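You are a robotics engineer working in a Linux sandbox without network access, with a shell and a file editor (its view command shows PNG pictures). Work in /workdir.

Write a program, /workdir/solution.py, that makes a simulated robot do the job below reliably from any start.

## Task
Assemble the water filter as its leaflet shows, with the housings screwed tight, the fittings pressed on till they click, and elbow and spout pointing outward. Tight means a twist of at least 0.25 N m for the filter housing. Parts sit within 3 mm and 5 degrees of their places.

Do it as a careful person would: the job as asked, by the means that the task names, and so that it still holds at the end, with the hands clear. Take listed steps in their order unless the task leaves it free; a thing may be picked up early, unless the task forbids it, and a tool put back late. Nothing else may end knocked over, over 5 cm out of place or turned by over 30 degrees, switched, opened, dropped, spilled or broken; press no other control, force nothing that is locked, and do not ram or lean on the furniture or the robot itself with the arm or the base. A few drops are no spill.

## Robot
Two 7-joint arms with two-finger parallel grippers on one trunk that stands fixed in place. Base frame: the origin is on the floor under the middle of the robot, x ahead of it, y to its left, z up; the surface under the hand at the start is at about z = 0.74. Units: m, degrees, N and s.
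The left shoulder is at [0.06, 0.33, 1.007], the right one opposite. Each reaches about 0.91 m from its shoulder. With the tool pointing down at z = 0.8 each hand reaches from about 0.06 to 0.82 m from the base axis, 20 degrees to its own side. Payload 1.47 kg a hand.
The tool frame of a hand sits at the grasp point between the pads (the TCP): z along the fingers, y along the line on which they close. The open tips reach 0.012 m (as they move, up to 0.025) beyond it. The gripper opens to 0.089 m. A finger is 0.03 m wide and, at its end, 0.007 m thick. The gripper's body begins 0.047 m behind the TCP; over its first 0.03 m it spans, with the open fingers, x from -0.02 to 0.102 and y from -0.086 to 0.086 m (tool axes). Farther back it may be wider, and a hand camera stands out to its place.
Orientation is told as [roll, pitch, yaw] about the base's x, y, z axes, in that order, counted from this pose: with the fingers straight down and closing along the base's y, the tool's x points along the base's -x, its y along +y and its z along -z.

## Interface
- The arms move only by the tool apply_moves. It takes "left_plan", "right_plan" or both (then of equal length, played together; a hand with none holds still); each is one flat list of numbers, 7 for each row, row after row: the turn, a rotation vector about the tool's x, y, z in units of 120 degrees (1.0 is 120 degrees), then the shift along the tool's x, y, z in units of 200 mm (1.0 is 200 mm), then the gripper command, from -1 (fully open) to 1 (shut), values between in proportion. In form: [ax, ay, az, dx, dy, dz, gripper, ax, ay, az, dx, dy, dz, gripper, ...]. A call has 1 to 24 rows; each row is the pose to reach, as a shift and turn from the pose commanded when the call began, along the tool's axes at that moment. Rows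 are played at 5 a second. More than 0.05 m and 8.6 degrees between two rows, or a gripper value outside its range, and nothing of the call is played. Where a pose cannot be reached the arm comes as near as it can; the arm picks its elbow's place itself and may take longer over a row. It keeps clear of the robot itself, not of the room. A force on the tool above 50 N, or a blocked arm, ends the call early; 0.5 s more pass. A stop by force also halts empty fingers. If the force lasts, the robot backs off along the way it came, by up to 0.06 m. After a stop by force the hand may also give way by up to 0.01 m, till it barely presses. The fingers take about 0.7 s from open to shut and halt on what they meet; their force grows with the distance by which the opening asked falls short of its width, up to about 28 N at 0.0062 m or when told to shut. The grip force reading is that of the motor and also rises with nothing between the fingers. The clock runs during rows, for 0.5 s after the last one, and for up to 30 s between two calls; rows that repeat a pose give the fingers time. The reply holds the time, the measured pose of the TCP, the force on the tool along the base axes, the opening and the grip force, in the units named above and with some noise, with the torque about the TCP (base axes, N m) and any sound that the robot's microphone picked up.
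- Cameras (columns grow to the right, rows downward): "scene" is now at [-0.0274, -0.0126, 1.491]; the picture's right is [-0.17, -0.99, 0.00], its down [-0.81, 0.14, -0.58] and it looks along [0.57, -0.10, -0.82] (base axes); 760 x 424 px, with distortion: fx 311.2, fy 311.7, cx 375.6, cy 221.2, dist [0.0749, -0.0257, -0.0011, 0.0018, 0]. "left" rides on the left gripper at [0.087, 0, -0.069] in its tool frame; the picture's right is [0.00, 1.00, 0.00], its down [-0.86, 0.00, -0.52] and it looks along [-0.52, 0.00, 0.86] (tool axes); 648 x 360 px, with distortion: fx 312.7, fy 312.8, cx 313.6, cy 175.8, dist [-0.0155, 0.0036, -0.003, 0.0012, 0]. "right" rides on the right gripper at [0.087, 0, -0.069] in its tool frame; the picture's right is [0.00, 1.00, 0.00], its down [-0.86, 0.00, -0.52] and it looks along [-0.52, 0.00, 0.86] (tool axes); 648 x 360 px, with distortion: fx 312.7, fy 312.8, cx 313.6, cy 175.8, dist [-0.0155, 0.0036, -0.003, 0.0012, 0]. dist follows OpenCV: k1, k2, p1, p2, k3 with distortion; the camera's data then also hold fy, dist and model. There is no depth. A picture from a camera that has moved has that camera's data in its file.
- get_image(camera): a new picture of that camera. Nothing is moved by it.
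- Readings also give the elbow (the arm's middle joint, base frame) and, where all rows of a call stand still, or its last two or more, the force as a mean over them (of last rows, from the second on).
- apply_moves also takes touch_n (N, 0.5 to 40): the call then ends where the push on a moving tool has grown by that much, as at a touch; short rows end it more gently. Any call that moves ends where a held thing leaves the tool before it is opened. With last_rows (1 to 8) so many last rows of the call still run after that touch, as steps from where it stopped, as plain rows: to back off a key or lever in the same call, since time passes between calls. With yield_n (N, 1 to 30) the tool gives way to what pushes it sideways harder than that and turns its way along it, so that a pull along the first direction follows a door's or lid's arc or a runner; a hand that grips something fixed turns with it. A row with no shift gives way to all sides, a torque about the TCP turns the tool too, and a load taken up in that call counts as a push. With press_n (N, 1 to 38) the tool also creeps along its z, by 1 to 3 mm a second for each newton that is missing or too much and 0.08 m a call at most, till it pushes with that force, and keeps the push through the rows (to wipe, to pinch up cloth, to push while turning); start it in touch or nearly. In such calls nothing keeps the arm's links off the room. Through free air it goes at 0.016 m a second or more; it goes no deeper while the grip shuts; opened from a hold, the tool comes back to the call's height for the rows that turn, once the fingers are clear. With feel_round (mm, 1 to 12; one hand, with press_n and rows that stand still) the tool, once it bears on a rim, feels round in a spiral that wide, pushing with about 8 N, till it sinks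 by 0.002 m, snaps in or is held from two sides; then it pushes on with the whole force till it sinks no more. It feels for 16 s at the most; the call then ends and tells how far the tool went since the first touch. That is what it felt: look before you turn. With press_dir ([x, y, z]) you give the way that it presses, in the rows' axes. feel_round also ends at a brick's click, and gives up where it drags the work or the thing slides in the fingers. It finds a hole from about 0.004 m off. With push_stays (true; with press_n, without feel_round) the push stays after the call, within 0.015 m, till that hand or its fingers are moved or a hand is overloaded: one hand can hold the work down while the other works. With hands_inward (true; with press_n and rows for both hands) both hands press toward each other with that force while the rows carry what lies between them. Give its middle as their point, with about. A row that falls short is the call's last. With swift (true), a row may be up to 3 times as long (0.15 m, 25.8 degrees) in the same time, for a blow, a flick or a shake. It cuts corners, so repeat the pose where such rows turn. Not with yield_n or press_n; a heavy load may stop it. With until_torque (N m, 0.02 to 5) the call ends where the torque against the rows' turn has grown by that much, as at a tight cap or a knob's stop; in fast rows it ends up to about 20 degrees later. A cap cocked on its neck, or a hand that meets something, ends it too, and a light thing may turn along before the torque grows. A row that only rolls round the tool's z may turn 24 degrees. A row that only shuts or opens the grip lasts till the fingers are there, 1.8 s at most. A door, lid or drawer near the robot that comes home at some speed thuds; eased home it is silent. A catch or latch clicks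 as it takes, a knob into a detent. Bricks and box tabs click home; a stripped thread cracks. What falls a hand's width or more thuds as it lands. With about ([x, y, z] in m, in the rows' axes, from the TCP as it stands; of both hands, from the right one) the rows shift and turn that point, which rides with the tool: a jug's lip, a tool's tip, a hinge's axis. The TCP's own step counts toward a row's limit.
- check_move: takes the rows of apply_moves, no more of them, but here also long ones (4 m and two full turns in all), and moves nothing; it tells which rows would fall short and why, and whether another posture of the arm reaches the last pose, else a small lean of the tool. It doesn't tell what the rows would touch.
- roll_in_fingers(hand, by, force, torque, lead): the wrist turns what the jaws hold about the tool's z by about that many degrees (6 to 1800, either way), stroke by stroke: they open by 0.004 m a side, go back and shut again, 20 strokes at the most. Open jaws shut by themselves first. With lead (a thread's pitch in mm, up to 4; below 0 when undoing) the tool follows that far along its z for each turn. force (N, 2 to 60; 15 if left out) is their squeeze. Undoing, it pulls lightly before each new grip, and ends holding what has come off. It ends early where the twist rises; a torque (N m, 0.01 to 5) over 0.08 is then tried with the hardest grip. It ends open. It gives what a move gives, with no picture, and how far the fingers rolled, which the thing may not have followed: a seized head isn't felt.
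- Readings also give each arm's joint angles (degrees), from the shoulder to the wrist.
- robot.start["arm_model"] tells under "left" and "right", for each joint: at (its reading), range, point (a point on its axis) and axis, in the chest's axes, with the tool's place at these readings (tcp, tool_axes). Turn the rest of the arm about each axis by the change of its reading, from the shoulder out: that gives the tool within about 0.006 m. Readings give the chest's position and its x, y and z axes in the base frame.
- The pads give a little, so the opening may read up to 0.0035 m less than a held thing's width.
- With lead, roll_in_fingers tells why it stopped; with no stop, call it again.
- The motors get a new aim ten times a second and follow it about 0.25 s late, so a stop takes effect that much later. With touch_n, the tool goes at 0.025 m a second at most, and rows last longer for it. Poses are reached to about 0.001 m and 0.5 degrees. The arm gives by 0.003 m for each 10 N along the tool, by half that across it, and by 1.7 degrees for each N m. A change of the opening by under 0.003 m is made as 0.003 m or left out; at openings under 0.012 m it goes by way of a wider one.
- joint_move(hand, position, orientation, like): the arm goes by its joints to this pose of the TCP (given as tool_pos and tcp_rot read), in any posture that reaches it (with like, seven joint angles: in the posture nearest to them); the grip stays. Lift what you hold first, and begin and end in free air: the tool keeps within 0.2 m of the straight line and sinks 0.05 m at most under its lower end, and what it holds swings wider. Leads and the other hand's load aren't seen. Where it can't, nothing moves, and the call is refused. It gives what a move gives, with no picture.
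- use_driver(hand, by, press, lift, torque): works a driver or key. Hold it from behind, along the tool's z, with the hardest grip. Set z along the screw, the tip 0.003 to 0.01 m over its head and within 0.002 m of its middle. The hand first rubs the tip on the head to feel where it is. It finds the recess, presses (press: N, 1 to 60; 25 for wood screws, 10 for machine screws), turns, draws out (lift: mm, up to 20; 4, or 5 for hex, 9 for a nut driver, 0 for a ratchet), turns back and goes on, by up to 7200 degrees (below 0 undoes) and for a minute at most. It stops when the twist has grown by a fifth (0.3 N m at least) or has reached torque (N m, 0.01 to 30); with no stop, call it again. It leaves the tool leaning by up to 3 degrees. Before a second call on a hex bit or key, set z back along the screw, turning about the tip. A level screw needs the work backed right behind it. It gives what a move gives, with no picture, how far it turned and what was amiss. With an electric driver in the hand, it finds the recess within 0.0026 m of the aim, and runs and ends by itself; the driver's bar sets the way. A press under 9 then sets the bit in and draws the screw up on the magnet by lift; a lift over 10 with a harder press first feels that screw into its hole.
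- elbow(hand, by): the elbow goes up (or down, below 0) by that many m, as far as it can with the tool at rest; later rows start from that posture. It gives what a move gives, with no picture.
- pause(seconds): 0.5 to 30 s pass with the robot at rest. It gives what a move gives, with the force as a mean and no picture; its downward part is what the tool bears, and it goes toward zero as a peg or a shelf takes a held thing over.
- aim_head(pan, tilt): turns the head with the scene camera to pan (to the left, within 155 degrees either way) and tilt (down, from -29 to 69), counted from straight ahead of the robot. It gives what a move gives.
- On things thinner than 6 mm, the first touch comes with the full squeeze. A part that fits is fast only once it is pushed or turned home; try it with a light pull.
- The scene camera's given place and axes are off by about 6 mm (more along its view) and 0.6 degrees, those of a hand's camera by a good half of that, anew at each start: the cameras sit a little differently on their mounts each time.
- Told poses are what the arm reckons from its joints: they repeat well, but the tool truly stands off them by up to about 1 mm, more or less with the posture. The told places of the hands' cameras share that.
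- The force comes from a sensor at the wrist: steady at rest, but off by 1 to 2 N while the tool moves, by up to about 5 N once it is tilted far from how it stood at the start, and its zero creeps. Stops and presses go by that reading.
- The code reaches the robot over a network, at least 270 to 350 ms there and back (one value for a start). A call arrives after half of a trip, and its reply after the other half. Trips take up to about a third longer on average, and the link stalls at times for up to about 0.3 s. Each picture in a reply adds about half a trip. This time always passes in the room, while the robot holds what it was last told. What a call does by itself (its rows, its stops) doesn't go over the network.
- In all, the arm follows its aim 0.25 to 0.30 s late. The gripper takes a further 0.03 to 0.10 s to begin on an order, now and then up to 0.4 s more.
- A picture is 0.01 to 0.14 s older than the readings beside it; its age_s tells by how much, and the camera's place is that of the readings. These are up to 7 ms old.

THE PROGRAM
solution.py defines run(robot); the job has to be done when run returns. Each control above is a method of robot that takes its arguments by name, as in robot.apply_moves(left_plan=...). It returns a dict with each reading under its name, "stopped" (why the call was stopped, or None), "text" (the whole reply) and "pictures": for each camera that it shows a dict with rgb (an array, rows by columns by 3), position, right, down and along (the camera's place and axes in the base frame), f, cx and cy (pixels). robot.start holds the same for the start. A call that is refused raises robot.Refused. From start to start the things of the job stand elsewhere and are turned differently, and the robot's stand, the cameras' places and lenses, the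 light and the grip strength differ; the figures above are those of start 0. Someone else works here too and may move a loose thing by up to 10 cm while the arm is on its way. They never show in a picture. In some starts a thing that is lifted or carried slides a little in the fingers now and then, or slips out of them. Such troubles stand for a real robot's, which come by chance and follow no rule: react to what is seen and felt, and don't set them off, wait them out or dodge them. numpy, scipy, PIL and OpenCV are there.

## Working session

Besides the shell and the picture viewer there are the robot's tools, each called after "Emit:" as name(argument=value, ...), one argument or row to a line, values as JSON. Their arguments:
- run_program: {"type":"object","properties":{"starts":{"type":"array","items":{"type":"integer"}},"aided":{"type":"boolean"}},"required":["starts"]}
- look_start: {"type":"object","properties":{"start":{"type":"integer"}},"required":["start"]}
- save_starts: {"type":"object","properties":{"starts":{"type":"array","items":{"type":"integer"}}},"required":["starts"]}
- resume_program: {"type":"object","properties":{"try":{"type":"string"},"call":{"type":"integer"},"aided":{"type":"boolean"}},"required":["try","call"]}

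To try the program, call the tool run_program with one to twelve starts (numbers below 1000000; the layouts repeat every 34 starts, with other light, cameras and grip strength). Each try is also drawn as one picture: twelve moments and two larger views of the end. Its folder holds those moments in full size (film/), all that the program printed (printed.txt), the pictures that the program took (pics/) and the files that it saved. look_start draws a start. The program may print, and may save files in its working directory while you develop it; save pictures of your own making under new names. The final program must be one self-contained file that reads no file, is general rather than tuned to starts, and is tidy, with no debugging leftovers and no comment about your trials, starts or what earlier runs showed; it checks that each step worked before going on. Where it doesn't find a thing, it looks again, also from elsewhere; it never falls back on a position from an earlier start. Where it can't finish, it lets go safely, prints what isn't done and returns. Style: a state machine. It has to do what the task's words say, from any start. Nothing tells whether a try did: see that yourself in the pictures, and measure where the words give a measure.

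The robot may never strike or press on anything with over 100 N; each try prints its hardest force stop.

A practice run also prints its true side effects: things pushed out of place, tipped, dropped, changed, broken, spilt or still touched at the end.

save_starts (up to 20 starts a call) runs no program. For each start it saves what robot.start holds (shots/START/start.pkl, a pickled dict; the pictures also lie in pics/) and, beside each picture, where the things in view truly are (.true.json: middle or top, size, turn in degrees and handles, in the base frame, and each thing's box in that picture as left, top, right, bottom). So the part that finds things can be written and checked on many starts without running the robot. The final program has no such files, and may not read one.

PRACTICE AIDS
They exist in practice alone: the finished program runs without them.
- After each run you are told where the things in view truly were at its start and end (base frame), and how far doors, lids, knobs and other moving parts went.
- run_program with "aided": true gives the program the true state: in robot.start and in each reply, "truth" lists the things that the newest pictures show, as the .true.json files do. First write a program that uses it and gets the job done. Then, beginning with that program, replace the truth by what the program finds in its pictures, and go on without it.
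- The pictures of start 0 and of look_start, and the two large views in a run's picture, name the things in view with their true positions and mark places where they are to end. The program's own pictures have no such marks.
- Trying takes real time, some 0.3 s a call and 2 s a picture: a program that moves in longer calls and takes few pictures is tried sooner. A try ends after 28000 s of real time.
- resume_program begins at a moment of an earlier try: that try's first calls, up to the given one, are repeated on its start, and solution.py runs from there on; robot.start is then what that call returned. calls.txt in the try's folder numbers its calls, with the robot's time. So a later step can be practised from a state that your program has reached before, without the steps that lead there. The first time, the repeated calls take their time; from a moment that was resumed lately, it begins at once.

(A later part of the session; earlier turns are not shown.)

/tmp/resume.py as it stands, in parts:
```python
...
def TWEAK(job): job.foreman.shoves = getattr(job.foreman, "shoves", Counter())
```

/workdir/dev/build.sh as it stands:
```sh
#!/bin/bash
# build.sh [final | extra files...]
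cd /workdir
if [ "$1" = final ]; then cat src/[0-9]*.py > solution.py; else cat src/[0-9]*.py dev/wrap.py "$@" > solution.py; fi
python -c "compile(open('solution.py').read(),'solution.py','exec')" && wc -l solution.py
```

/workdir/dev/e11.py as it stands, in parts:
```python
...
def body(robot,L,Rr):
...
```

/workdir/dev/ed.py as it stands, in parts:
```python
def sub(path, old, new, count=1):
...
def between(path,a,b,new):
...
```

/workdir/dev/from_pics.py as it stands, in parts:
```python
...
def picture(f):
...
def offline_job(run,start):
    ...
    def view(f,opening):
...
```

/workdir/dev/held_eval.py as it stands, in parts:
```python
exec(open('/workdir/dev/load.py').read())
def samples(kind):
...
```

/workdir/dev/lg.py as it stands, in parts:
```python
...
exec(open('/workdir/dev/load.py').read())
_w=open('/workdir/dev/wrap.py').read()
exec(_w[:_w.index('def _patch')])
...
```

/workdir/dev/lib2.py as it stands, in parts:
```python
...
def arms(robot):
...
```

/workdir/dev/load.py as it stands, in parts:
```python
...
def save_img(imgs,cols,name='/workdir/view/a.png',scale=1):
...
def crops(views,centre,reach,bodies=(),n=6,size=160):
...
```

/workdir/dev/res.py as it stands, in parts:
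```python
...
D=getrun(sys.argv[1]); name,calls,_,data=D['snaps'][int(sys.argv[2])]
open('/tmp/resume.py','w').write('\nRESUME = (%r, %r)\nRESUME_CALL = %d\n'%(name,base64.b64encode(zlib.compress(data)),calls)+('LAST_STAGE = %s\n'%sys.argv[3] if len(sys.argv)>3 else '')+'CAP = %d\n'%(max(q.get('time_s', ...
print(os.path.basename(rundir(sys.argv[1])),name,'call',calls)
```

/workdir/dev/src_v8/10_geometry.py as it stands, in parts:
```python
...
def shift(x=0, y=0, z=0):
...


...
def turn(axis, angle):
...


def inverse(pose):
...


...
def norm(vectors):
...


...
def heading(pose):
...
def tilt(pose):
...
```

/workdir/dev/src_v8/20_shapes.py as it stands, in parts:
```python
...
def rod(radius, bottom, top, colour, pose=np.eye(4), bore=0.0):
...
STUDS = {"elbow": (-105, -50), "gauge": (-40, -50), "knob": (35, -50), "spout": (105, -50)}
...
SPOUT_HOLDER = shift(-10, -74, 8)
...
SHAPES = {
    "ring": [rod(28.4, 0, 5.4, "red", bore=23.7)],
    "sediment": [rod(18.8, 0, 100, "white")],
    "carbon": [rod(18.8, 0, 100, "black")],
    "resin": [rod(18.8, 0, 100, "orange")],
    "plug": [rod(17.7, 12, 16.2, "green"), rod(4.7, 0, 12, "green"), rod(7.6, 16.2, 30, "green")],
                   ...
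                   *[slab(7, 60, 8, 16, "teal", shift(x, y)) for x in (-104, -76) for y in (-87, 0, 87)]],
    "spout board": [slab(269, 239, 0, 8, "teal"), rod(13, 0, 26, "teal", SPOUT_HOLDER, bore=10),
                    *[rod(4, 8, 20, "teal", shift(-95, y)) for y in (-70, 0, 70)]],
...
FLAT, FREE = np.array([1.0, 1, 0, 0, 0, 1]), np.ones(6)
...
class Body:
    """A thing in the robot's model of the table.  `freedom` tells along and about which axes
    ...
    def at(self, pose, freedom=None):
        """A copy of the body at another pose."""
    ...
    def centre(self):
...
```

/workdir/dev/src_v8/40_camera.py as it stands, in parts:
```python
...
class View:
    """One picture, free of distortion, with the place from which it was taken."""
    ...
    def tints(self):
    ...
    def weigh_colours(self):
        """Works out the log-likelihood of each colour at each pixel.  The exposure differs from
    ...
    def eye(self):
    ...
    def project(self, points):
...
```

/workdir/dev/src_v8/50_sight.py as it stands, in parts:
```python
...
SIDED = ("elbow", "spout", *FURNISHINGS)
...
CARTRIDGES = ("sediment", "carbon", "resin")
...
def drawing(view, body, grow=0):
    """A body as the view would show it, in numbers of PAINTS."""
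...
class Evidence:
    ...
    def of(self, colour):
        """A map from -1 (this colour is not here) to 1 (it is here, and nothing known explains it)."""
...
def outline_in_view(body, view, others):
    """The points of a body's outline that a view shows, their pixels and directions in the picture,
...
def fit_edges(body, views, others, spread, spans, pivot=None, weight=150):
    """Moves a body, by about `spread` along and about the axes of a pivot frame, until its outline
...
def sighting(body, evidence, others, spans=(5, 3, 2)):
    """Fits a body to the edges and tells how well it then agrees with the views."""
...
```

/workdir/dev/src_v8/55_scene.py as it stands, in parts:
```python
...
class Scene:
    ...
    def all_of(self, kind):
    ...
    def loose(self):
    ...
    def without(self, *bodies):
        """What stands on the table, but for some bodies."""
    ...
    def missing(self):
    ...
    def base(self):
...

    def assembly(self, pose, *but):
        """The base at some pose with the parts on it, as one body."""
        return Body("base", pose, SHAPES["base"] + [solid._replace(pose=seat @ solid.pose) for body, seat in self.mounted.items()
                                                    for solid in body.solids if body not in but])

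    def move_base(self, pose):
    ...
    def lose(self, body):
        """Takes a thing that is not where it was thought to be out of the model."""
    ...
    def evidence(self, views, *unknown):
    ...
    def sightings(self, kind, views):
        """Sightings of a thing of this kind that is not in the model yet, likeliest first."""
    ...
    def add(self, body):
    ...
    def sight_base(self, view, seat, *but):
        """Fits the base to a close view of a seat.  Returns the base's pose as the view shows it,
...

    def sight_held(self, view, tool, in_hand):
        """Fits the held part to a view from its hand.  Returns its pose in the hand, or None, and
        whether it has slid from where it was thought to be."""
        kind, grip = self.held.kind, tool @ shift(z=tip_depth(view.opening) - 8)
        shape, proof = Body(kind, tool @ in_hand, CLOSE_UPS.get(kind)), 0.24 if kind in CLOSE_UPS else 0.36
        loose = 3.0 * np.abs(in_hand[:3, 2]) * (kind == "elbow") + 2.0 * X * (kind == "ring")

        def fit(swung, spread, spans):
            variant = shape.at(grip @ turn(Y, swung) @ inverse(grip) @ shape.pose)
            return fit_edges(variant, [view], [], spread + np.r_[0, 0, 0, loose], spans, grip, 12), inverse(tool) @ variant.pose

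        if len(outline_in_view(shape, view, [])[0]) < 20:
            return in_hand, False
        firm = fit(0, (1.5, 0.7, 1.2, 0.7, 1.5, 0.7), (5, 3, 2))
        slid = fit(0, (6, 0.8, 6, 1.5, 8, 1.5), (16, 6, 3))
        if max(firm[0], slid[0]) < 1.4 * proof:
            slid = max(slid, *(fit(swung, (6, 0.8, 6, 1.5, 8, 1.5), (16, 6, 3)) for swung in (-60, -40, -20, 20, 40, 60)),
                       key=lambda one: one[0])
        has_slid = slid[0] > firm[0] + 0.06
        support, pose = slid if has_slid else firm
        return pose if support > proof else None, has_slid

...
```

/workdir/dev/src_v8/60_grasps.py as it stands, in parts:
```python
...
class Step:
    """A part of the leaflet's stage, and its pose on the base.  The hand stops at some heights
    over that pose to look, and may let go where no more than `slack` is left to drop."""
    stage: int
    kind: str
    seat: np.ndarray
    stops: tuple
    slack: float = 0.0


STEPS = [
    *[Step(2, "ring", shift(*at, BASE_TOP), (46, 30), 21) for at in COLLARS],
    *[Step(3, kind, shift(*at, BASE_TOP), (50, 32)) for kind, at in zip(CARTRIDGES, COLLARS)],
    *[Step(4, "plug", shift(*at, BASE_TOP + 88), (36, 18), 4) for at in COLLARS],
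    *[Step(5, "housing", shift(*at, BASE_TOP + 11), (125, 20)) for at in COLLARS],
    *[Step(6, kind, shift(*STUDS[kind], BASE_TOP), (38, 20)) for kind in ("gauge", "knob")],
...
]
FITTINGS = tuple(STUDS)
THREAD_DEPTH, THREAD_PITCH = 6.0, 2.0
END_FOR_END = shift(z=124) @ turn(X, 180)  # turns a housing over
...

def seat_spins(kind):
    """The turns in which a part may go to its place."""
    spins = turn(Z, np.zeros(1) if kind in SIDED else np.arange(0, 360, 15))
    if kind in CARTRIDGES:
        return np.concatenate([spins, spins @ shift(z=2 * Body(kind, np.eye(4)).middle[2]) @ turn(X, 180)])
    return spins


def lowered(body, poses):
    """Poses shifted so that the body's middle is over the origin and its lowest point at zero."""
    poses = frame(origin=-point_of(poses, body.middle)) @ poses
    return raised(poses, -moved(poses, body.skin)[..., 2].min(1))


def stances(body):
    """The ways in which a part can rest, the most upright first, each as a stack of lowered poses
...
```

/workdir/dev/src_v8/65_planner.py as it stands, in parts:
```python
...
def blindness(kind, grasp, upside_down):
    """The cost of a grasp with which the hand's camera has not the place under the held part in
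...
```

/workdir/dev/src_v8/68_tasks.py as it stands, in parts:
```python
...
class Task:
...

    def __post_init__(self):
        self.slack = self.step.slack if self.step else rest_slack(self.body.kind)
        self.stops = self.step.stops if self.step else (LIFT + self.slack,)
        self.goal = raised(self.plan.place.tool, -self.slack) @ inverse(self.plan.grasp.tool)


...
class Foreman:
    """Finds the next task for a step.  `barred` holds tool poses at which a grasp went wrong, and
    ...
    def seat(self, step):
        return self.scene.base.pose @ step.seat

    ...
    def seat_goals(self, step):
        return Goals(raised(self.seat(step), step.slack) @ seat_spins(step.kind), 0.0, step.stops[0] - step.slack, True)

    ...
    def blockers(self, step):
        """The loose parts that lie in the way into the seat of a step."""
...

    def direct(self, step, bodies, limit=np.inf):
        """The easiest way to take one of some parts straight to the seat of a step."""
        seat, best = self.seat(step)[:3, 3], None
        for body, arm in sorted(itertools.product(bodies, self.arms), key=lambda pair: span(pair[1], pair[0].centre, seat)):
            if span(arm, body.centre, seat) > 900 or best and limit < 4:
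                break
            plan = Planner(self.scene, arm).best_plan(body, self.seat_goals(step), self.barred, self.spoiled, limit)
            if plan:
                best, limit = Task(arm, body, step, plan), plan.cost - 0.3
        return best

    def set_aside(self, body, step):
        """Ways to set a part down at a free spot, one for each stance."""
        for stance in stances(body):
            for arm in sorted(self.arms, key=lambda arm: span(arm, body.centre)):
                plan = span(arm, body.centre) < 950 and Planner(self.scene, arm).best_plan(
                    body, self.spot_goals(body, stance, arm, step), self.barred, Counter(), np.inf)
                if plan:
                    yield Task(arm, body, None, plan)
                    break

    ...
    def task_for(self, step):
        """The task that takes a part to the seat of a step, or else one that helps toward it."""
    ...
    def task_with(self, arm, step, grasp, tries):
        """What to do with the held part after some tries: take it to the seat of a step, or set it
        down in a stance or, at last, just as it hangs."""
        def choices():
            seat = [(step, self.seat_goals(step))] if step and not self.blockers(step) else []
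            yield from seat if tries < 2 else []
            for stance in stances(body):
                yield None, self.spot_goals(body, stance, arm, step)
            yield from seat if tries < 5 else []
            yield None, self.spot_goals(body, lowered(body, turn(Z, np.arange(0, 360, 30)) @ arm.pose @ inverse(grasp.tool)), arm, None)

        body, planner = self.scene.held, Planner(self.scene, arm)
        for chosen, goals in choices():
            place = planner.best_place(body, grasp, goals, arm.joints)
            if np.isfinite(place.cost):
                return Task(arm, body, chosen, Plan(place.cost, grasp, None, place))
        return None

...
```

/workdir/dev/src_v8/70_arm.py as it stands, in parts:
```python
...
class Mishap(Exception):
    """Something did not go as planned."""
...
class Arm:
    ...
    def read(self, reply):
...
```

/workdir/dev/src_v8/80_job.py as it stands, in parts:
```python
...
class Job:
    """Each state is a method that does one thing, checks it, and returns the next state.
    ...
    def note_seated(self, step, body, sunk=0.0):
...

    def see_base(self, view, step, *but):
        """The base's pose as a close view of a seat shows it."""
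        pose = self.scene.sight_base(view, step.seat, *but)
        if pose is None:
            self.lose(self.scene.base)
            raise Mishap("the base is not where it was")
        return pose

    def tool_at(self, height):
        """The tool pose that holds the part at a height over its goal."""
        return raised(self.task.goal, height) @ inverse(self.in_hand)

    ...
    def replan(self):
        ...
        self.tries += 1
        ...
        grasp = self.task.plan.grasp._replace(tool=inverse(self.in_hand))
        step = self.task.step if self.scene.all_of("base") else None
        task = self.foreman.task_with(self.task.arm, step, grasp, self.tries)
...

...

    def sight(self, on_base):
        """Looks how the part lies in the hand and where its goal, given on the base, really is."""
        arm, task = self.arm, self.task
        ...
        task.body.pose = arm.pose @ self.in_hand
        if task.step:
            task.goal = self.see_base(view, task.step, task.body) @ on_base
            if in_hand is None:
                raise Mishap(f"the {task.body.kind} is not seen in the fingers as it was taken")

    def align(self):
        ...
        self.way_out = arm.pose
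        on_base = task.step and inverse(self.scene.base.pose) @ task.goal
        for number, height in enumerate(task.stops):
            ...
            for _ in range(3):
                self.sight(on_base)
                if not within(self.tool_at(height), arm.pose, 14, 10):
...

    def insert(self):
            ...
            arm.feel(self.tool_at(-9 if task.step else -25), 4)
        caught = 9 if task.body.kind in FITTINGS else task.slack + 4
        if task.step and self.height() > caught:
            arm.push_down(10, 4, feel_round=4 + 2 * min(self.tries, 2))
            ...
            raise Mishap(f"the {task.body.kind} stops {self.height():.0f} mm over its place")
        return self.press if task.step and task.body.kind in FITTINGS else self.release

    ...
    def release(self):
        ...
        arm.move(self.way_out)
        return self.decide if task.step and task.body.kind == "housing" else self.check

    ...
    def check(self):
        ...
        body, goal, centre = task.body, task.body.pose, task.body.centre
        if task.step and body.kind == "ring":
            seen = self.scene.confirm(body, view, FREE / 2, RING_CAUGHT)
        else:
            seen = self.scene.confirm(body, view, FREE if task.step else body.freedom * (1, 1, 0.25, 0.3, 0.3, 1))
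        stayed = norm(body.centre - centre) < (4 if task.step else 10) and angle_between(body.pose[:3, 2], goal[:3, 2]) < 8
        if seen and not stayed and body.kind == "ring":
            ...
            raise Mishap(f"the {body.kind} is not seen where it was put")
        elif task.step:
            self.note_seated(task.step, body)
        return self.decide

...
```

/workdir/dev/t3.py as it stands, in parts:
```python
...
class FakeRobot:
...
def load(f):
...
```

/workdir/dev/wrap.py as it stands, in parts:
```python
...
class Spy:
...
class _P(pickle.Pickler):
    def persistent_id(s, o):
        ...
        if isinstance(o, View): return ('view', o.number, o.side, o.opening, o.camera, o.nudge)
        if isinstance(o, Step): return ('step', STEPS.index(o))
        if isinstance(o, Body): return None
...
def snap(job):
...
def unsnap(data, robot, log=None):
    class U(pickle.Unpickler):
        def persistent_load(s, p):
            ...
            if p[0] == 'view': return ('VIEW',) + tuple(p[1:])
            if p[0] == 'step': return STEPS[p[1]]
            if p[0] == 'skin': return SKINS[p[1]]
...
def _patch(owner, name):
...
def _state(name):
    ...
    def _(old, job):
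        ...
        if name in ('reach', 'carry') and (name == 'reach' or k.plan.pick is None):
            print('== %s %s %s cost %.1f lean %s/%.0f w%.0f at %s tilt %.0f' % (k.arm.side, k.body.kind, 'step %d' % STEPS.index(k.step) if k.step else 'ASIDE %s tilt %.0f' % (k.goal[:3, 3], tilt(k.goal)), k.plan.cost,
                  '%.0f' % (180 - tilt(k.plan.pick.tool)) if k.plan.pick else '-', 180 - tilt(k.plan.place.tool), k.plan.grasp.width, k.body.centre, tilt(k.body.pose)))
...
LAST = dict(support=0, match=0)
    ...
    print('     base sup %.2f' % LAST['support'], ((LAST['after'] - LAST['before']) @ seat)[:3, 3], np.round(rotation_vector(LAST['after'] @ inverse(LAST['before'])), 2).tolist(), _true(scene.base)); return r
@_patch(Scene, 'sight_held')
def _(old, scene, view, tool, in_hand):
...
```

```bash
cd /workdir; python - <<'E'
exec(open('dev/ed.py').read())
sub('src/20_shapes.py','rod(13, 0, 26, "teal", SPOUT_HOLDER, bore=10)','rod(13.7, 0, 26, "teal", SPOUT_HOLDER, bore=10.1)')
sub('src/60_grasps.py','''    """A part of the leaflet's stage, and its pose on the base.  The hand stops at some heights''','''    """A part of the leaflet's stage, and its pose on its site.  The hand stops at some heights''')
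sub('src/60_grasps.py','''    slack: float = 0.0

''','''    slack: float = 0.0
    site: str = "base"

''')
sub('src/60_grasps.py','''FITTINGS = tuple(STUDS)
''','''# The spout cannot stand by itself: to be taken from the top again, it goes back into its holder.
INTO_HOLDER = Step(0, "spout", SPOUT_HOLDER, (50, 32), 8, "spout board")
FITTINGS = tuple(STUDS)
''')
between('src/60_grasps.py','def seat_spins','def lowered','''def seat_spins(step):
    """The turns in which a part may go to its place."""
    spins = turn(Z, np.zeros(1) if step in STEPS and step.kind in SIDED else np.arange(0, 360, 15))
    if step.kind in CARTRIDGES:
        return np.concatenate([spins, spins @ shift(z=2 * Body(step.kind, np.eye(4)).middle[2]) @ turn(X, 180)])
    return spins


''')
sub('src/55_scene.py','''    def assembly(self, pose, *but):''','''    def site_of(self, step):
        return next(iter(self.all_of(step.site)), None)

    def assembly(self, pose, *but):''')
sub('src/55_scene.py','''    def sight_held(self, view, tool, in_hand):''','''    def sight_holder(self, view, *but):
        """The pose of the spout's board as a close view of its holder shows it, or None."""
        holder = Body("holder", self.all_of("spout board")[0].pose, SHAPES["spout board"][1:2])
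        unseen = len(outline_in_view(holder, view, but)[0]) < 15
        return holder.pose if unseen or fit_edges(holder, [view], but, (3, 3, 1, 0.25, 0.25, 0), (9, 4, 2)) > 0.36 else None

    def sight_held(self, view, tool, in_hand):''')
T='src/68_tasks.py'
sub(T,'''    def __post_init__(self):
''','''    def __post_init__(self):
        self.mounts = self.step in STEPS
''')
sub(T,"return self.scene.base.pose @ step.seat","return self.scene.site_of(step).pose @ step.seat")
sub(T,"seat_spins(step.kind)","seat_spins(step)")
sub(T,'''    def direct(self, step''','''    def holder_takes(self, body):
        return body.kind == "spout" and self.scene.site_of(INTO_HOLDER) and set(self.blockers(INTO_HOLDER)) <= {body}

    def direct(self, step''')
sub(T,'''        """Ways to set a part down at a free spot, one for each stance."""
''','''        """Ways to set a part down: in its holder, or at a free spot in each of its stances."""
        if self.holder_takes(body) and tilt(body.pose) > 10 and (task := self.direct(INTO_HOLDER, [body])):
            yield task
''')
sub(T,'''        """What to do with the held part after some tries: take it to the seat of a step, or set it
        down in a stance or, at last, just as it hangs."""''','''        """What to do with the held part after some tries: take it to the seat of a step or to its
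        holder, or set it down in a stance or, at last, just as it hangs."""''')
sub(T,'''            yield from seat if tries < 2 else []
''','''            yield from seat if tries < 2 else []
            yield from [(INTO_HOLDER, self.seat_goals(INTO_HOLDER))] if tries < 4 and self.holder_takes(body) else []
''')
J='src/80_job.py'
between(J,'    def see_base','    def tool_at','''    def see_site(self, view, step, *but):
        """The pose of the base or the board as a close view of a seat on it shows it."""
        pose = self.scene.sight_base(view, step.seat, *but) if step in STEPS else self.scene.sight_holder(view, *but)
        if pose is None:
            self.lose(self.scene.site_of(step))
            raise Mishap(f"the {step.site} is not where it was")
        return pose

''')
sub(J,'see_base','see_site',0)
sub(J,'step = self.task.step if self.scene.all_of("base") else None','step = self.task.step if self.task.step and self.scene.site_of(self.task.step) else None')
sub(J,'def sight(self, on_base):','def sight(self, on_site):')
sub(J,'given on the base, really','given on its site, really')
sub(J,'task.body) @ on_base','task.body) @ on_site')
sub(J,'on_base = task.step and inverse(self.scene.base.pose) @ task.goal','on_site = task.step and inverse(self.scene.site_of(task.step).pose) @ task.goal')
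sub(J,'self.sight(on_base)','self.sight(on_site)')
sub(J,'''        caught = 9 if task.body.kind in FITTINGS else task.slack + 4
''','''        clicks = task.mounts and task.body.kind in FITTINGS
        caught = 9 if clicks else task.slack + 4
''')
sub(J,'return self.press if task.step and task.body.kind in FITTINGS else self.release','return self.press if clicks else self.release')
sub(J,'''        if task.step:
            self.note_seated(task.step, task.body)
''','''        if task.mounts:
            self.note_seated(task.step, task.body)
''')
sub(J,'self.decide if task.step and task.body.kind == "housing"','self.decide if task.mounts and task.body.kind == "housing"')
sub(J,'''        if task.step:
            self.see_site(view, task.step, task.body)
''','''        if task.mounts:
            self.see_site(view, task.step, task.body)
''')
sub(J,'if task.step and body.kind == "ring":','if task.mounts and body.kind == "ring":')
sub(J,'FREE if task.step else body.freedom','FREE if task.mounts else body.freedom')
sub(J,'(4 if task.step else 10)','(4 if task.mounts else 10)')
sub(J,'''        elif task.step:
            self.note_seated(task.step, body)''','''        elif task.mounts:
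            self.note_seated(task.step, body)''')
W='dev/wrap.py'
sub(W,"('step', STEPS.index(o))","('step', [*STEPS, INTO_HOLDER].index(o))")
sub(W,"return STEPS[p[1]]","return [*STEPS, INTO_HOLDER][p[1]]")
sub(W,"'step %d' % STEPS.index(k.step)","'step %d' % [*STEPS, INTO_HOLDER].index(k.step)")
sub(W,"@_patch(Scene, 'sight_held')","""@_patch(Scene, 'sight_holder')
def _(old, scene, view, *but):
    LAST['support'] = -1; r = old(scene, view, *but)
    print('     holder sup %.2f' % LAST['support'], LAST.get('shift'), 'log', view.number); return r
@_patch(Scene, 'sight_held')""")
sub('dev/res.py',"""'def TWEAK(job): job.foreman.shoves = getattr(job.foreman, "shoves", Counter())\\n'""","""'def TWEAK(job):\\n    job.foreman.shoves = getattr(job.foreman, "shoves", Counter())\\n    if job.task: job.task.mounts = job.task.step in STEPS\\n'""")
E
export OMP_NUM_THREADS=1 OPENBLAS_NUM_THREADS=1; cat > /tmp/a.py <<'E'
exec(open('/workdir/dev/from_pics.py').read())
s=pickle.load(open('/workdir/shots/237/start.pkl','rb')); job=Job(FakeRobot(s))
sc,cams=pickle.load(open('/tmp/j237.pkl','rb'))
for a in job.arms: a.joints=a.parked
job.scene=sc; job.foreman=Foreman(sc,job.arms)
t=time.time(); k=job.foreman.task_for(STEPS[-1]); print(time.time()-t,k.step,k.plan.cost,k.plan.grasp,180-tilt(k.plan.pick.tool),180-tilt(k.plan.place.tool),k.goal,k.plan.place.joints,blindness('spout',k.plan.grasp,False))
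E
python /tmp/a.py
```

```text
17.959644079208374 Step(stage=0, kind='spout', seat=array([[  1.,   0.,   0., -10.],
       [  0.,   1.,   0., -74.],
       [  0.,   0.,   1.,   8.],
       [  0.,   0.,   0.,   1.]]), stops=(50, 32), slack=8, site='spout board') 8.19091006332572 Grasp(tool=array([[-0. , -1. , -0. ,  0. ],
       [-0.3,  0. , -1. , 22.5],
       [ 1. ,  0. , -0.3, 79.8],
       [ 0. ,  0. ,  0. ,  1. ]]), width=12, opening=32, cost=np.float64(3.125)) 16.087734893318213 75.0 [[   0.5   -0.8   -0.   622.7]
 [   0.8    0.5    0.  -354.2]
 [   0.     0.     1.   748. ]
 [   0.     0.     0.     1. ]] [ 22.3  40.5   0.  130.7  57.4 -70.1  -7.6] 0
```

```bash
cd /workdir; export OMP_NUM_THREADS=1 OPENBLAS_NUM_THREADS=1; cat > dev/res_pics.py <<'E'
# builds /tmp/resume.py for a final-build run in which all but the spout is mounted
exec(open('/workdir/dev/from_pics.py').read())
import base64,zlib
def write_resume(start,pkl,call,cap):
    s=pickle.load(open('/workdir/shots/%d/start.pkl'%start,'rb')); job=Job(FakeRobot(s))
    sc,cams=pickle.load(open(pkl,'rb'))
    for a,(m,w) in zip(job.arms,cams): a.camera.mount,a.camera.wood=m,w; a.robot=Spy.__new__(Spy)
    job.robot=job.arms[0].robot
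    job.scene=sc; job.foreman=Foreman(sc,job.arms); job.views=[]
    for b,seat in list(sc.mounted.items()):
        st=[q for q in STEPS if q.kind==b.kind and norm(q.seat[:2,3]-seat[:2,3])<1][0]; job.seated[st]=b; job.secured.add(b)
    job.lenses={k:{a:b for a,b in p.items() if a!='rgb'} for k,p in s['pictures'].items()}
    job.arm=job.arms[1]; job.arm.opening=0; job.arms[0].opening=29
    job.lose(sc.all_of('spout')[0]); job.inspected=(7,len(job.secured),0)
    open('/tmp/resume.py','w').write('\nRESUME = (%r, %r)\nRESUME_CALL = %d\nCAP = %d\n'%('decide',base64.b64encode(zlib.compress(snap(job))),call,cap))
E
cat > /tmp/a.py <<'E'
exec(open('/workdir/dev/res_pics.py').read())
write_resume(237,'/tmp/j237.pkl',721,2300)
E
python /tmp/a.py && dev/build.sh /tmp/resume.py
```

```text
2798 solution.py
```

Emit:
resume_program(
  try="034_start237",
  call=721,
  aided=true,
)

```text
start 237: the program ran to its end; ended at 1748 s after 69 calls; force stops 0; side effects: none; picture: runs/036_start237/film.png
truly, at the start (base frame, m): filter base middle [0.652, 0.012, 0.771], turned -90.0 degrees; sealing ring middle [0.52, 0.392, 0.758], turned -90.0 degrees; sediment cartridge middle [0.717, 0.238, 0.798], turned 88.0 degrees; cartridge plug middle [0.653, 0.362, 0.763], turned -118.0 degrees; sealing ring middle [0.52, 0.305, 0.758], turned -90.0 degrees; carbon cartridge middle [0.605, 0.193, 0.798], turned -40.0 degrees; cartridge plug middle [0.643, 0.292, 0.762], turned 124.0 degrees; sealing ring middle [0.52, 0.218, 0.758], turned -90.0 degrees; resin cartridge middle [0.766, 0.464, 0.79], turned 168.0 degrees; cartridge plug middle [0.51, -0.1, 0.755], turned 96.0 degrees; filter housing middle [0.486, -0.429, 0.768], turned -53.0 degrees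; filter housing middle [0.688, -0.306, 0.776], turned -64.0 degrees; filter housing middle [0.706, -0.442, 0.772], turned -93.0 degrees; inlet elbow middle [0.486, 0.098, 0.749], turned -73.0 degrees; pressure gauge middle [0.6, -0.209, 0.765], turned -59.0 degrees; flow knob middle [0.577, -0.369, 0.76], turned -126.0 degrees
truly, at the end (base frame, m): filter base middle [0.651, 0.013, 0.771], turned -90.0 degrees; sealing ring middle [0.683, 0.1, 0.778], turned -68.0 degrees; sediment cartridge middle [0.684, 0.1, 0.826], turned 77.0 degrees; cartridge plug middle [0.684, 0.099, 0.879], turned -130.0 degrees; sealing ring middle [0.683, -0.074, 0.778], turned 48.0 degrees; carbon cartridge middle [0.683, 0.012, 0.826], turned -31.0 degrees; cartridge plug middle [0.684, -0.075, 0.879], turned 77.0 degrees; sealing ring middle [0.683, 0.013, 0.778], turned -66.0 degrees; resin cartridge middle [0.684, -0.074, 0.826], turned 179.0 degrees; cartridge plug middle [0.683, 0.013, 0.879], turned 130.0 degrees; filter housing middle [0.683, -0.074, 0.843], turned -129.0 degrees; filter housing middle [0.683, 0.013, 0.843], turned -129.0 degrees; filter housing middle [0.683, 0.1, 0.843], turned 94.0 degrees; inlet elbow middle [0.601, 0.13, 0.793], turned -88.0 degrees; pressure gauge middle [0.601, 0.053, 0.793], turned -36.0 degrees; flow knob middle [0.601, -0.022, 0.788], turned -10.0 degrees
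0 mishaps; ['The filter is assembled.'] [] (elbow yaw -178) real 192 s, sim 1748 s
```

```bash
cd /workdir; cut -c1-220 runs/036_start237/trace.txt; ls runs | tail -4
```

```text
  1585 s call 721 snap 0 decide 
  1585 s call 721 snap 1 hunt missing ['spout board', 'spout']
     find spout board True [ 636.3 -280.3  757. ] sup 0.00 match 0.00 
     find spout True [ 653.3 -317.4  757.1] sup 0.37 match 0.33 
  1599 s call 730 snap 2 decide 
     cpu 25 s
== right spout step 16 cost 8.0 lean 16/75 w12 at [ 653.3 -317.4  757.1] tilt 91
  1599 s call 730 snap 3 reach 
     confirm spout True sup 0.59 match 0.57 [ 0.6  0.6 -0. ] [-0.2 -0.  -0.4] 
  1634 s call 734 snap 4 grasp 
  1645 s call 738 snap 5 carry  w 12.0
     route room 35 2
     ! REFUSED joint_move it found no way there; nothing moved
  1658 s call 741 snap 6 align 
     held sup 0.58 0.61  [-0.2  0.2  0. ] [ 0.  -0.5  0.2]  log 23
     holder sup 0.75 [-1.1  0.   0. ] log 23
     held sup 0.54 0.60  [ 0.2  0.2 -0.4] [ 0.2 -0.   0.2]  log 27
     holder sup 0.61 [-1.   0.1  0.1] log 27
  1669 s call 749 snap 7 insert 
     ! 750 apply_moves {'touch_n': 4} ['stopped in row 16 (right hand): the force on the tool changed by as much as was asked']
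  1674 s call 750 snap 8 release height 11.6 F [ 0.6 -0.3  1.1] w 12.0
  1677 s call 752 snap 9 check 
     confirm spout True sup 0.29 match 0.21 [ 0.4  0.1 -0. ] [-0.  -0.   0.8] 
  1678 s call 754 snap 10 decide 
== right spout step 15 cost 1.5 lean 0/0 w12 at [ 640.1 -325.5  836.3] tilt 0
  1678 s call 754 snap 11 reach 
     route room 35 3
     confirm spout True sup 0.58 match 0.63 [1.3 4.3 0. ] [ 0.  -0.   1.9] 
  1693 s call 761 snap 12 grasp 
  1704 s call 765 snap 13 carry  w 12.0
  1709 s call 766 snap 14 align 
     held sup 0.66 0.75 SLID [-2.2  0.2 -1. ] [0.  3.1 0. ]  log 48
     base sup 0.71 [-0.   0.8 -1.4] [-0.13, 0.0, -0.04] truth-est [-0.  -0.2  0. ] tilt 0/0
     held sup 0.76 0.79  [-0.  -0.1 -0. ] [ 0.1  0.5 -0. ]  log 51
     base sup 0.66 [-0.1 -0.7 -1.4] [-0.24, 0.08, -0.08] truth-est [-0.1  0.1  0. ] tilt 0/0
     held sup 0.74 0.77  [ 0.2 -0.1  0.3] [-0.   0.1  0. ]  log 55
     base sup 0.65 [ 0.2 -0.6 -1.5] [-0.21, 0.15, 0.05] truth-est [-0.1  0.   0. ] tilt 0/0
  1724 s call 777 snap 15 insert 
     ! 778 apply_moves {'touch_n': 4} ['stopped in row 10 (right hand): the force on the tool changed by as much as was asked']
  1727 s call 778 snap 16 press height 6.6 F [-0.1 -0.8  1.1]
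     ! 779 apply_moves {'press_n': 18} ['heard: snap']
     {'press_n': 18} turned 0 moved [  1.2   0.  -13.4] F [-4.  -4.6 10.9] Tz 0.02 w 12.0
  1730 s call 779 snap 17 release height -6.9 F [-3.9 -4.3 12.3] w 12.0
  1738 s call 784 snap 18 check 
     base sup 0.70 [-0.4 -0.2 -1.4] [-0.13, 0.03, 0.06] truth-est [ 0.4 -0.3  0. ] tilt 0/0
     confirm spout True sup 0.68 match 0.60 [-1.  -1.9 -0.8] [ 1.1 -0.  -1.9] 
  1739 s call 786 snap 19 decide 
  1739 s call 786 snap 20 finish 
The filter is assembled.
VERDICT (elbow yaw -178) []
034_start239
034_start240
034_start241
036_start237
```

View /workdir/runs/036_start237/film.png

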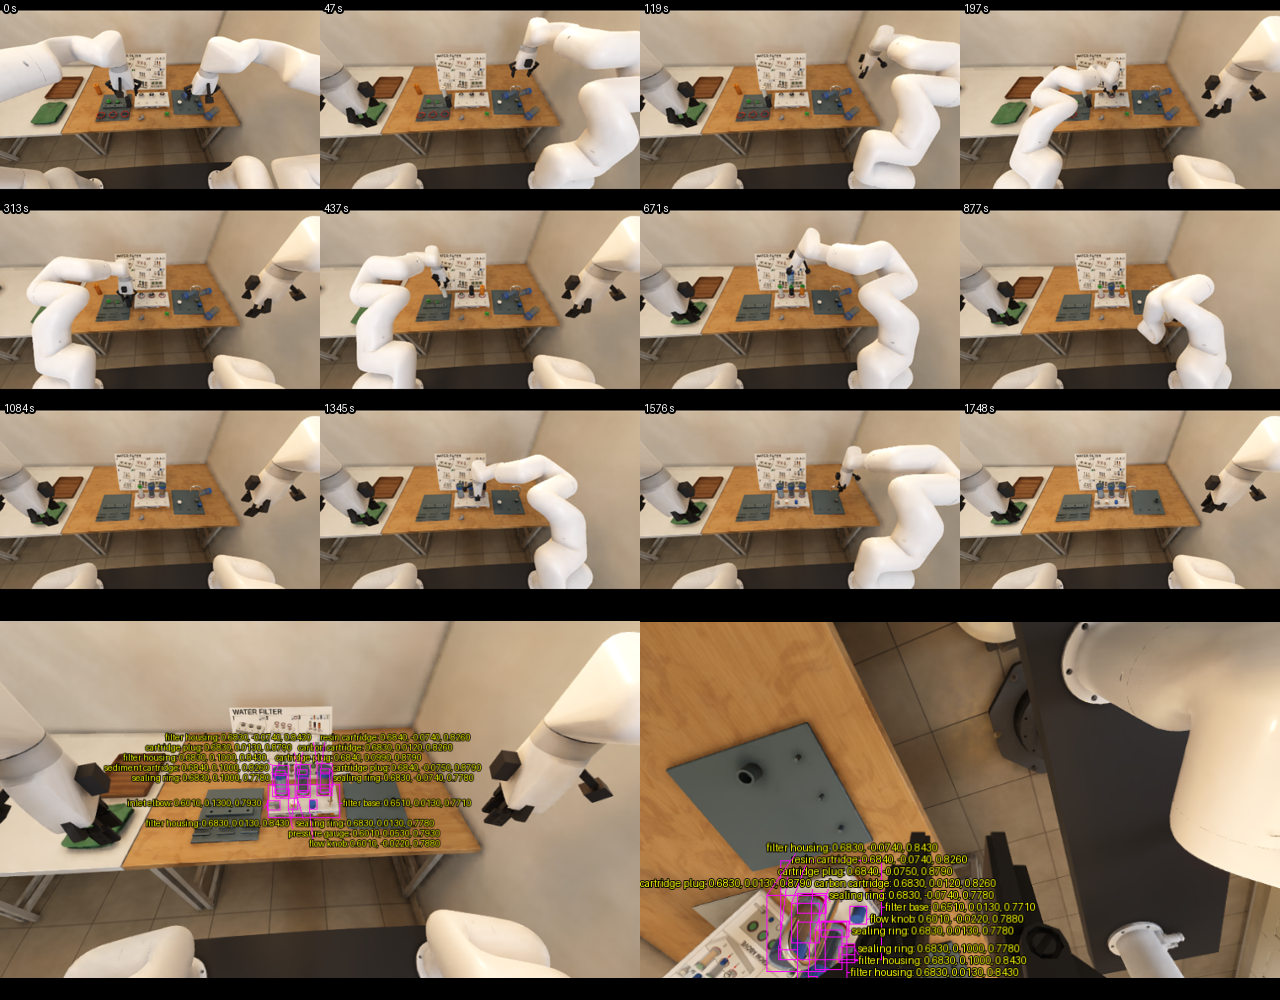

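```bash
cd /workdir; export OMP_NUM_THREADS=1 OPENBLAS_NUM_THREADS=1; python - <<'E'
exec(open('/workdir/dev/load.py').read())
fs=[f for f in sorted(glob.glob('runs/034_start236/pics/*.png'),key=lambda f:int(f.split('/')[-1].split('_')[0]))]
print(len(fs))
fs=fs[-112:]
ims=[]
for f in fs:
    im=cv2.imread(f)[:,:,::-1].copy(); cv2.putText(im,f.split('/')[-1][:-4],(10,50),0,1.8,(255,255,0),4); ims.append(im)
save_img(ims,9,scale=0.33)
E
ls -la /tmp/j2*.pkl; grep -h "left the tool\|slipped" runs/028_*/printed.txt runs/027_*/trace.txt | sort | uniq -c
```

```text
258
-rw-r--r-- 1 agent agent  28500 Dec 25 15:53 /tmp/j206.pkl
-rw-r--r-- 1 agent agent  31183 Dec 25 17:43 /tmp/j213.pkl
-rw-r--r-- 1 agent agent  28967 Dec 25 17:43 /tmp/j215.pkl
-rw-r--r-- 1 agent agent  27382 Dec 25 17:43 /tmp/j217.pkl
-rw-r--r-- 1 agent agent  31655 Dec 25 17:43 /tmp/j222.pkl
-rw-r--r-- 1 agent agent 186378 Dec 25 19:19 /tmp/j237.pkl
      1      ! 167 apply_moves {'touch_n': 20} ['stopped in row 10 (right hand): the held thing left the tool']
      1      ! 446 apply_moves {'touch_n': 20} ['stopped in row 9 (right hand): the held thing left the tool']
      1      ! 59 apply_moves {'touch_n': 5} ['stopped in row 6 (left hand): the held thing left the tool']
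      1      ! 643 apply_moves {'touch_n': 4} ['stopped in row 5 (left hand): the held thing left the tool']
      1 While in 'align': the held thing left the tool
      1 While in 'carry': the held thing left the tool
      2 While in 'grasp': the held thing left the tool
      1 While in 'insert': the held thing left the tool
```

View /workdir/view/a.png

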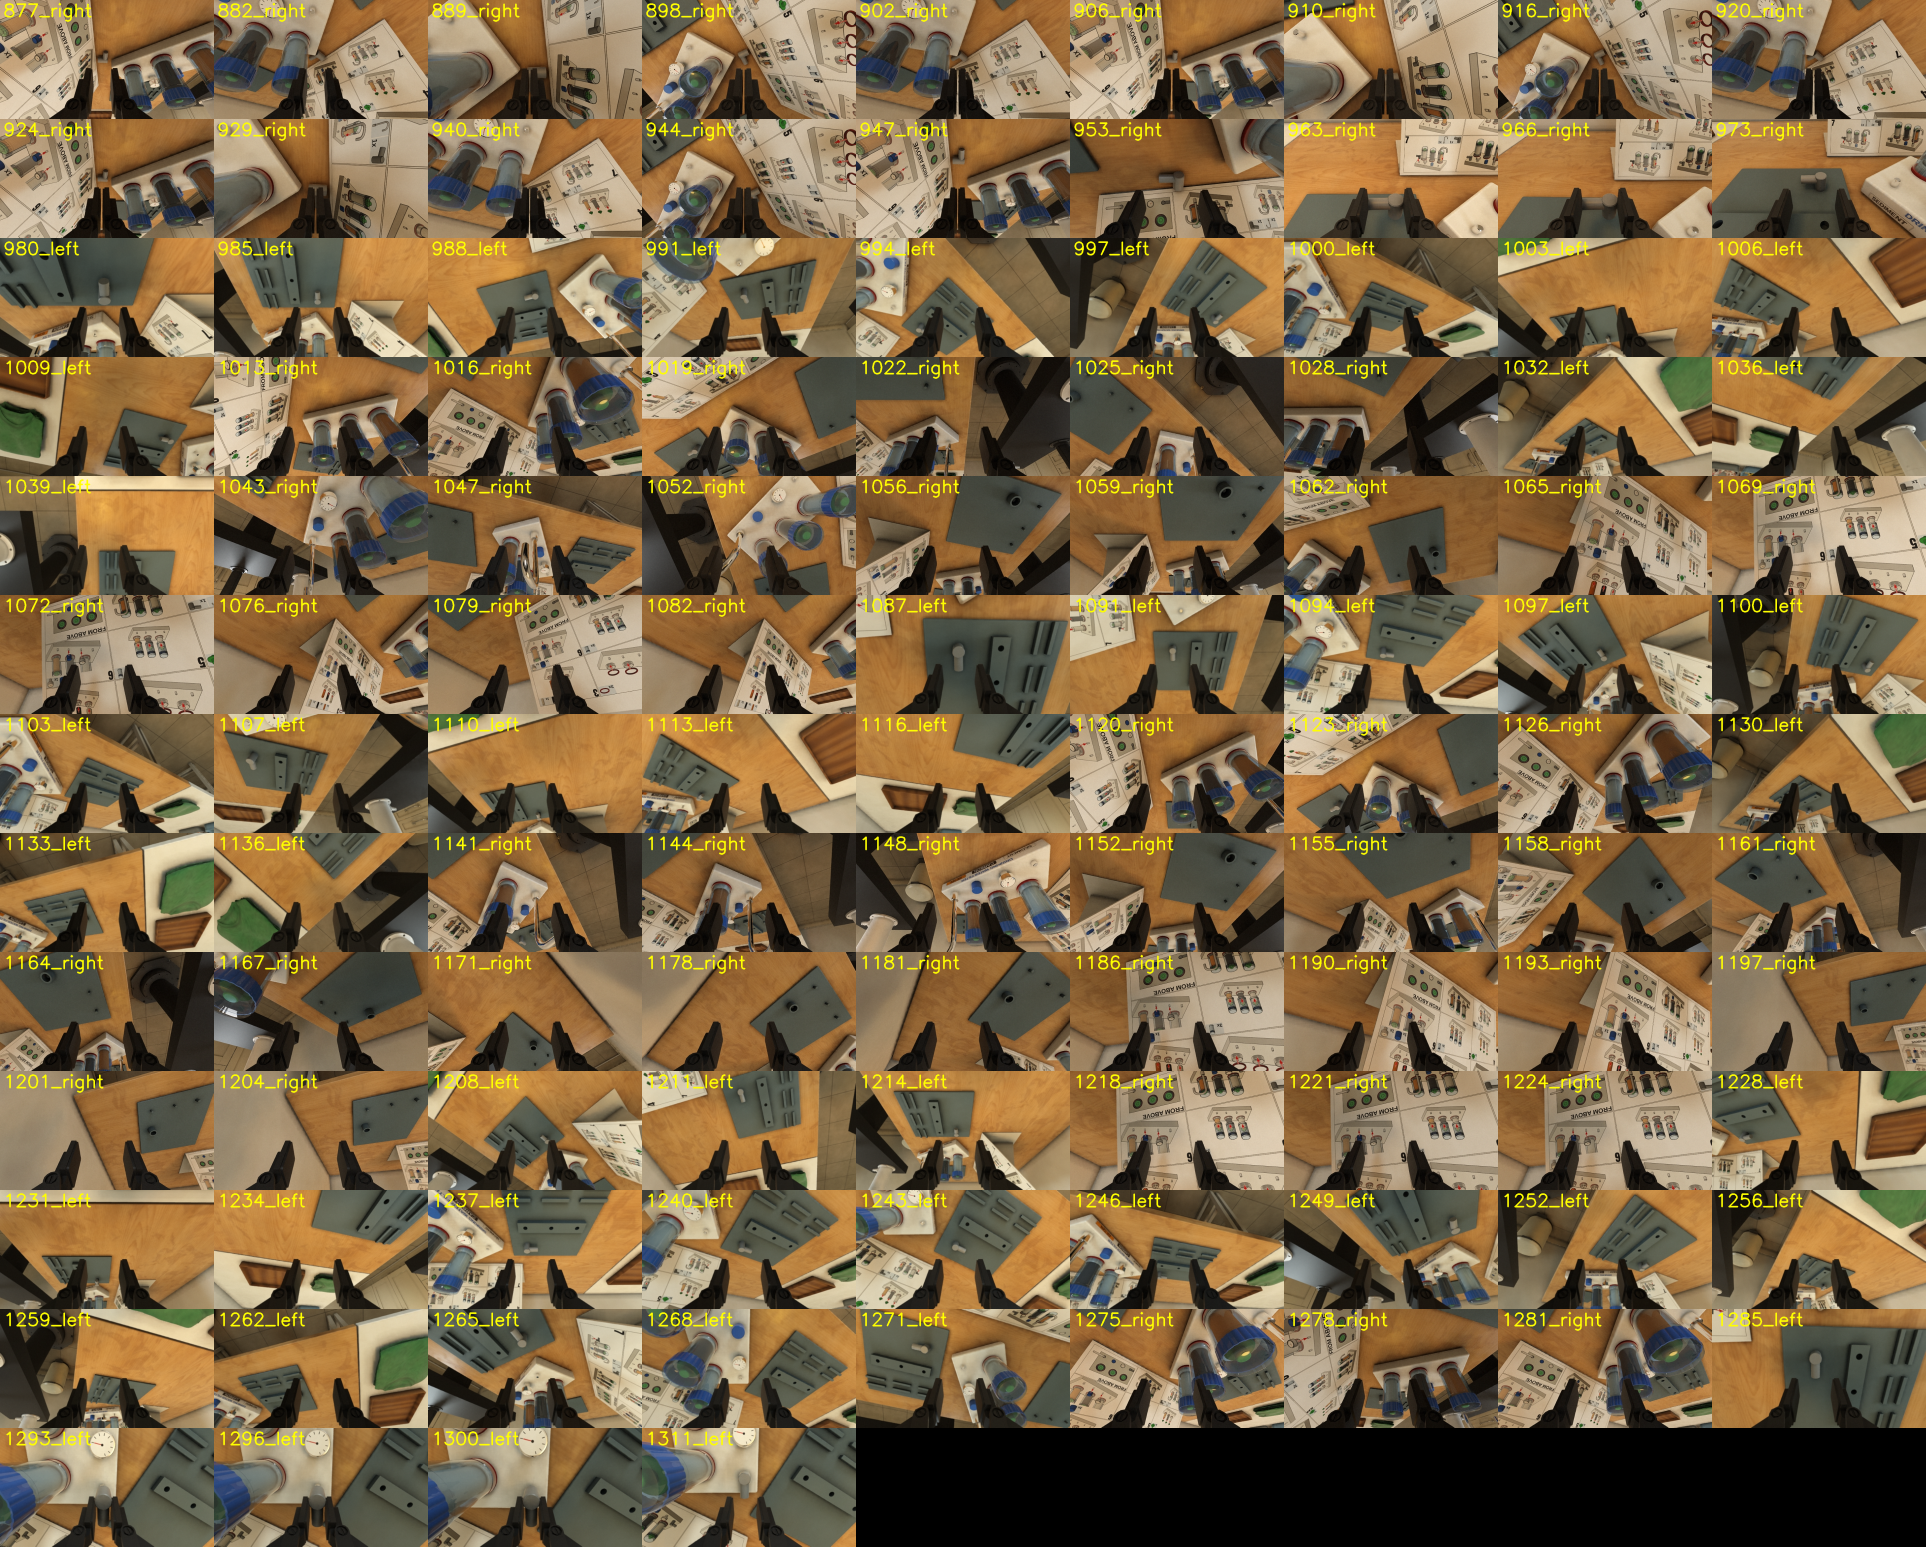

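```bash
cd /workdir; export OMP_NUM_THREADS=1 OPENBLAS_NUM_THREADS=1; cat > /tmp/a.py <<'E'
exec(open('/workdir/dev/from_pics.py').read())
job,fs,view=offline_job('034_start236',236)
sc=job.scene
print(sc.missing())
for b in sc.loose(): sc.bodies.remove(b)
sc.move_base(shift(545,-72,740)@turn(Z,-150))
for st in STEPS:
    if st.kind=='elbow': continue
    b=Body(st.kind,np.eye(4)); sc.bodies.append(b); job.note_seated(st,b,6*(st.kind=='housing')); job.secured.add(b)
pickle.dump((sc,[(a.camera.mount,a.camera.wood) for a in job.arms]),open('/tmp/j236.pkl','wb'))
E
python /tmp/a.py; cat > /tmp/b.py <<'E'
exec(open('/workdir/dev/from_pics.py').read())
s=pickle.load(open('/workdir/shots/236/start.pkl','rb')); job=Job(FakeRobot(s))
sc,cams=pickle.load(open('/tmp/j236.pkl','rb'))
for a,(m,w) in zip(job.arms,cams): a.camera.mount,a.camera.wood=m,w
F={int(f.split('/')[-1].split('_')[0]):f for f in glob.glob('runs/034_start236/pics/*.png')}
def view(i,o=40):
    v=View(job.arms['right' in F[i]].camera,picture(F[i]),o); v.weigh_colours(); return v
np.set_printoptions(precision=2)
E
cat /tmp/b.py > /tmp/a.py; cat >> /tmp/a.py <<'E'
for ids in ((985,988,991),(985,988,991,994,997,1000),(1091,1094,1097,1100),(1265,1268,1271)):
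    vs=[view(i) for i in ids]
    print(ids)
    for f in sc.sightings('elbow',vs): print('  ',round(f.merit,2),round(f.match,2),round(f.support,2),f.body.centre,round(tilt(f.body.pose)),round(heading(f.body.pose)))
best=next(sc.sightings('elbow',vs)).body
ims=[]
for i in (973,980,1087,1285):
    v=view(i,54 if i==973 else 40); ev=sc.evidence([v]); b=best.at(best.pose,FLAT); o=sighting(b,ev,sc.without(),(9,4,2)); print(i,o[:3],b.centre)
    ims+=crops([v],b.centre,35,[b],1,300)
    u=v.project(b.centre[None])[0].astype(int); m=(ev[0].of('grey')*127+128)[max(u[1]-60,0):u[1]+60,u[0]-60:u[0]+60]; ims.append(cv2.resize(m,(300,300)))
    d=drawing(v,b)>0; t=v.tints()-v.camera.wood; ring=ndimage.binary_dilation(d,iterations=25)&~ndimage.binary_dilation(d,iterations=12)
    print('   elbow',np.percentile(t[d],[20,50,80],axis=0).T.ravel(),'around',np.median(t[ring],0))
save_img(ims,4)
E
python /tmp/a.py
```

```text
['knob', 'elbow']
(985, 988, 991)
   0.3 0.1 0.72 [631.65 151.12 764.02] 0 91
   0.5 0.9 0.34 [936.35  11.16 756.46] 13 -49
   0.54 0.9 0.4 [923.64  25.55 765.84] 141 -41
   0.48 0.88 0.33 [938.17   9.52 757.03] 165 116
   0.39 0.34 0.46 [880.04  71.6  800.71] 51 -37
(985, 988, 991, 994, 997, 1000)
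   0.23 0.01 0.73 [631.72 150.98 764.05] 0 91
   0.22 0.01 0.72 [631.72 150.96 763.97] 0 91
   0.11 0.28 0.19 [916.35  84.96 755.98] 180 38
   0.09 0.31 0.2 [909.84  73.21 751.47] 111 -56
   0.4 0.4 0.42 [887.13  61.68 802.7 ] 14 -49
(1091, 1094, 1097, 1100)
   0.29 0.11 0.72 [631.78 150.8  764.7 ] 1 91
   0.22 0.4 0.27 [916.72  52.54 753.42] 119 -42
   0.29 0.11 0.72 [631.78 150.8  764.7 ] 1 91
   0.13 0.4 0.17 [922.15  59.74 750.47] 85 74
   0.18 0.61 0.21 [883.87  75.26 818.69] 103 -16
(1265, 1268, 1271)
   0.68 0.4 0.74 [631.91 150.6  763.97] 0 92
   0.67 0.4 0.73 [631.92 150.59 764.  ] 0 92
   0.18 0.81 0.31 [428.78   2.31 794.4 ] 49 85
   0.07 0.18 0.29 [528.7   36.22 878.47] 128 82
   0.12 0.55 0.25 [399.95 -14.33 770.36] 54 115
973 (np.float64(0.7098847893669517), np.float64(0.3963246101157023), np.float32(0.781761)) [629.53 151.   763.97]
   elbow [-0.31 -0.27 -0.25  0.43  0.45  0.48 -0.73 -0.26  0.16] around [-0.36  0.45 -0.21]
980 (np.float64(-0.2300061291464158), np.float64(-0.5206339782598716), np.float32(0.81565446)) [632.43 150.23 763.97]
   elbow [-0.37 -0.34 -0.32  0.49  0.53  0.57 -0.59 -0.17 -0.05] around [-0.45  0.56 -0.54]
1087 (np.float64(-0.05981691291819252), np.float64(-0.3073667148546954), np.float32(0.8504559)) [632.12 151.35 763.97]
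   elbow [-0.37 -0.34 -0.32  0.51  0.53  0.57 -0.33 -0.19 -0.13] around [-0.46  0.56 -0.6 ]
1285 (np.float64(0.20289789106701892), np.float64(-0.07528728102047487), np.float32(0.884837)) [631.74 151.26 763.97]
   elbow [-0.37 -0.33 -0.32  0.51  0.52  0.57 -0.31 -0.13 -0.09] around [-0.46  0.56 -0.56]
```

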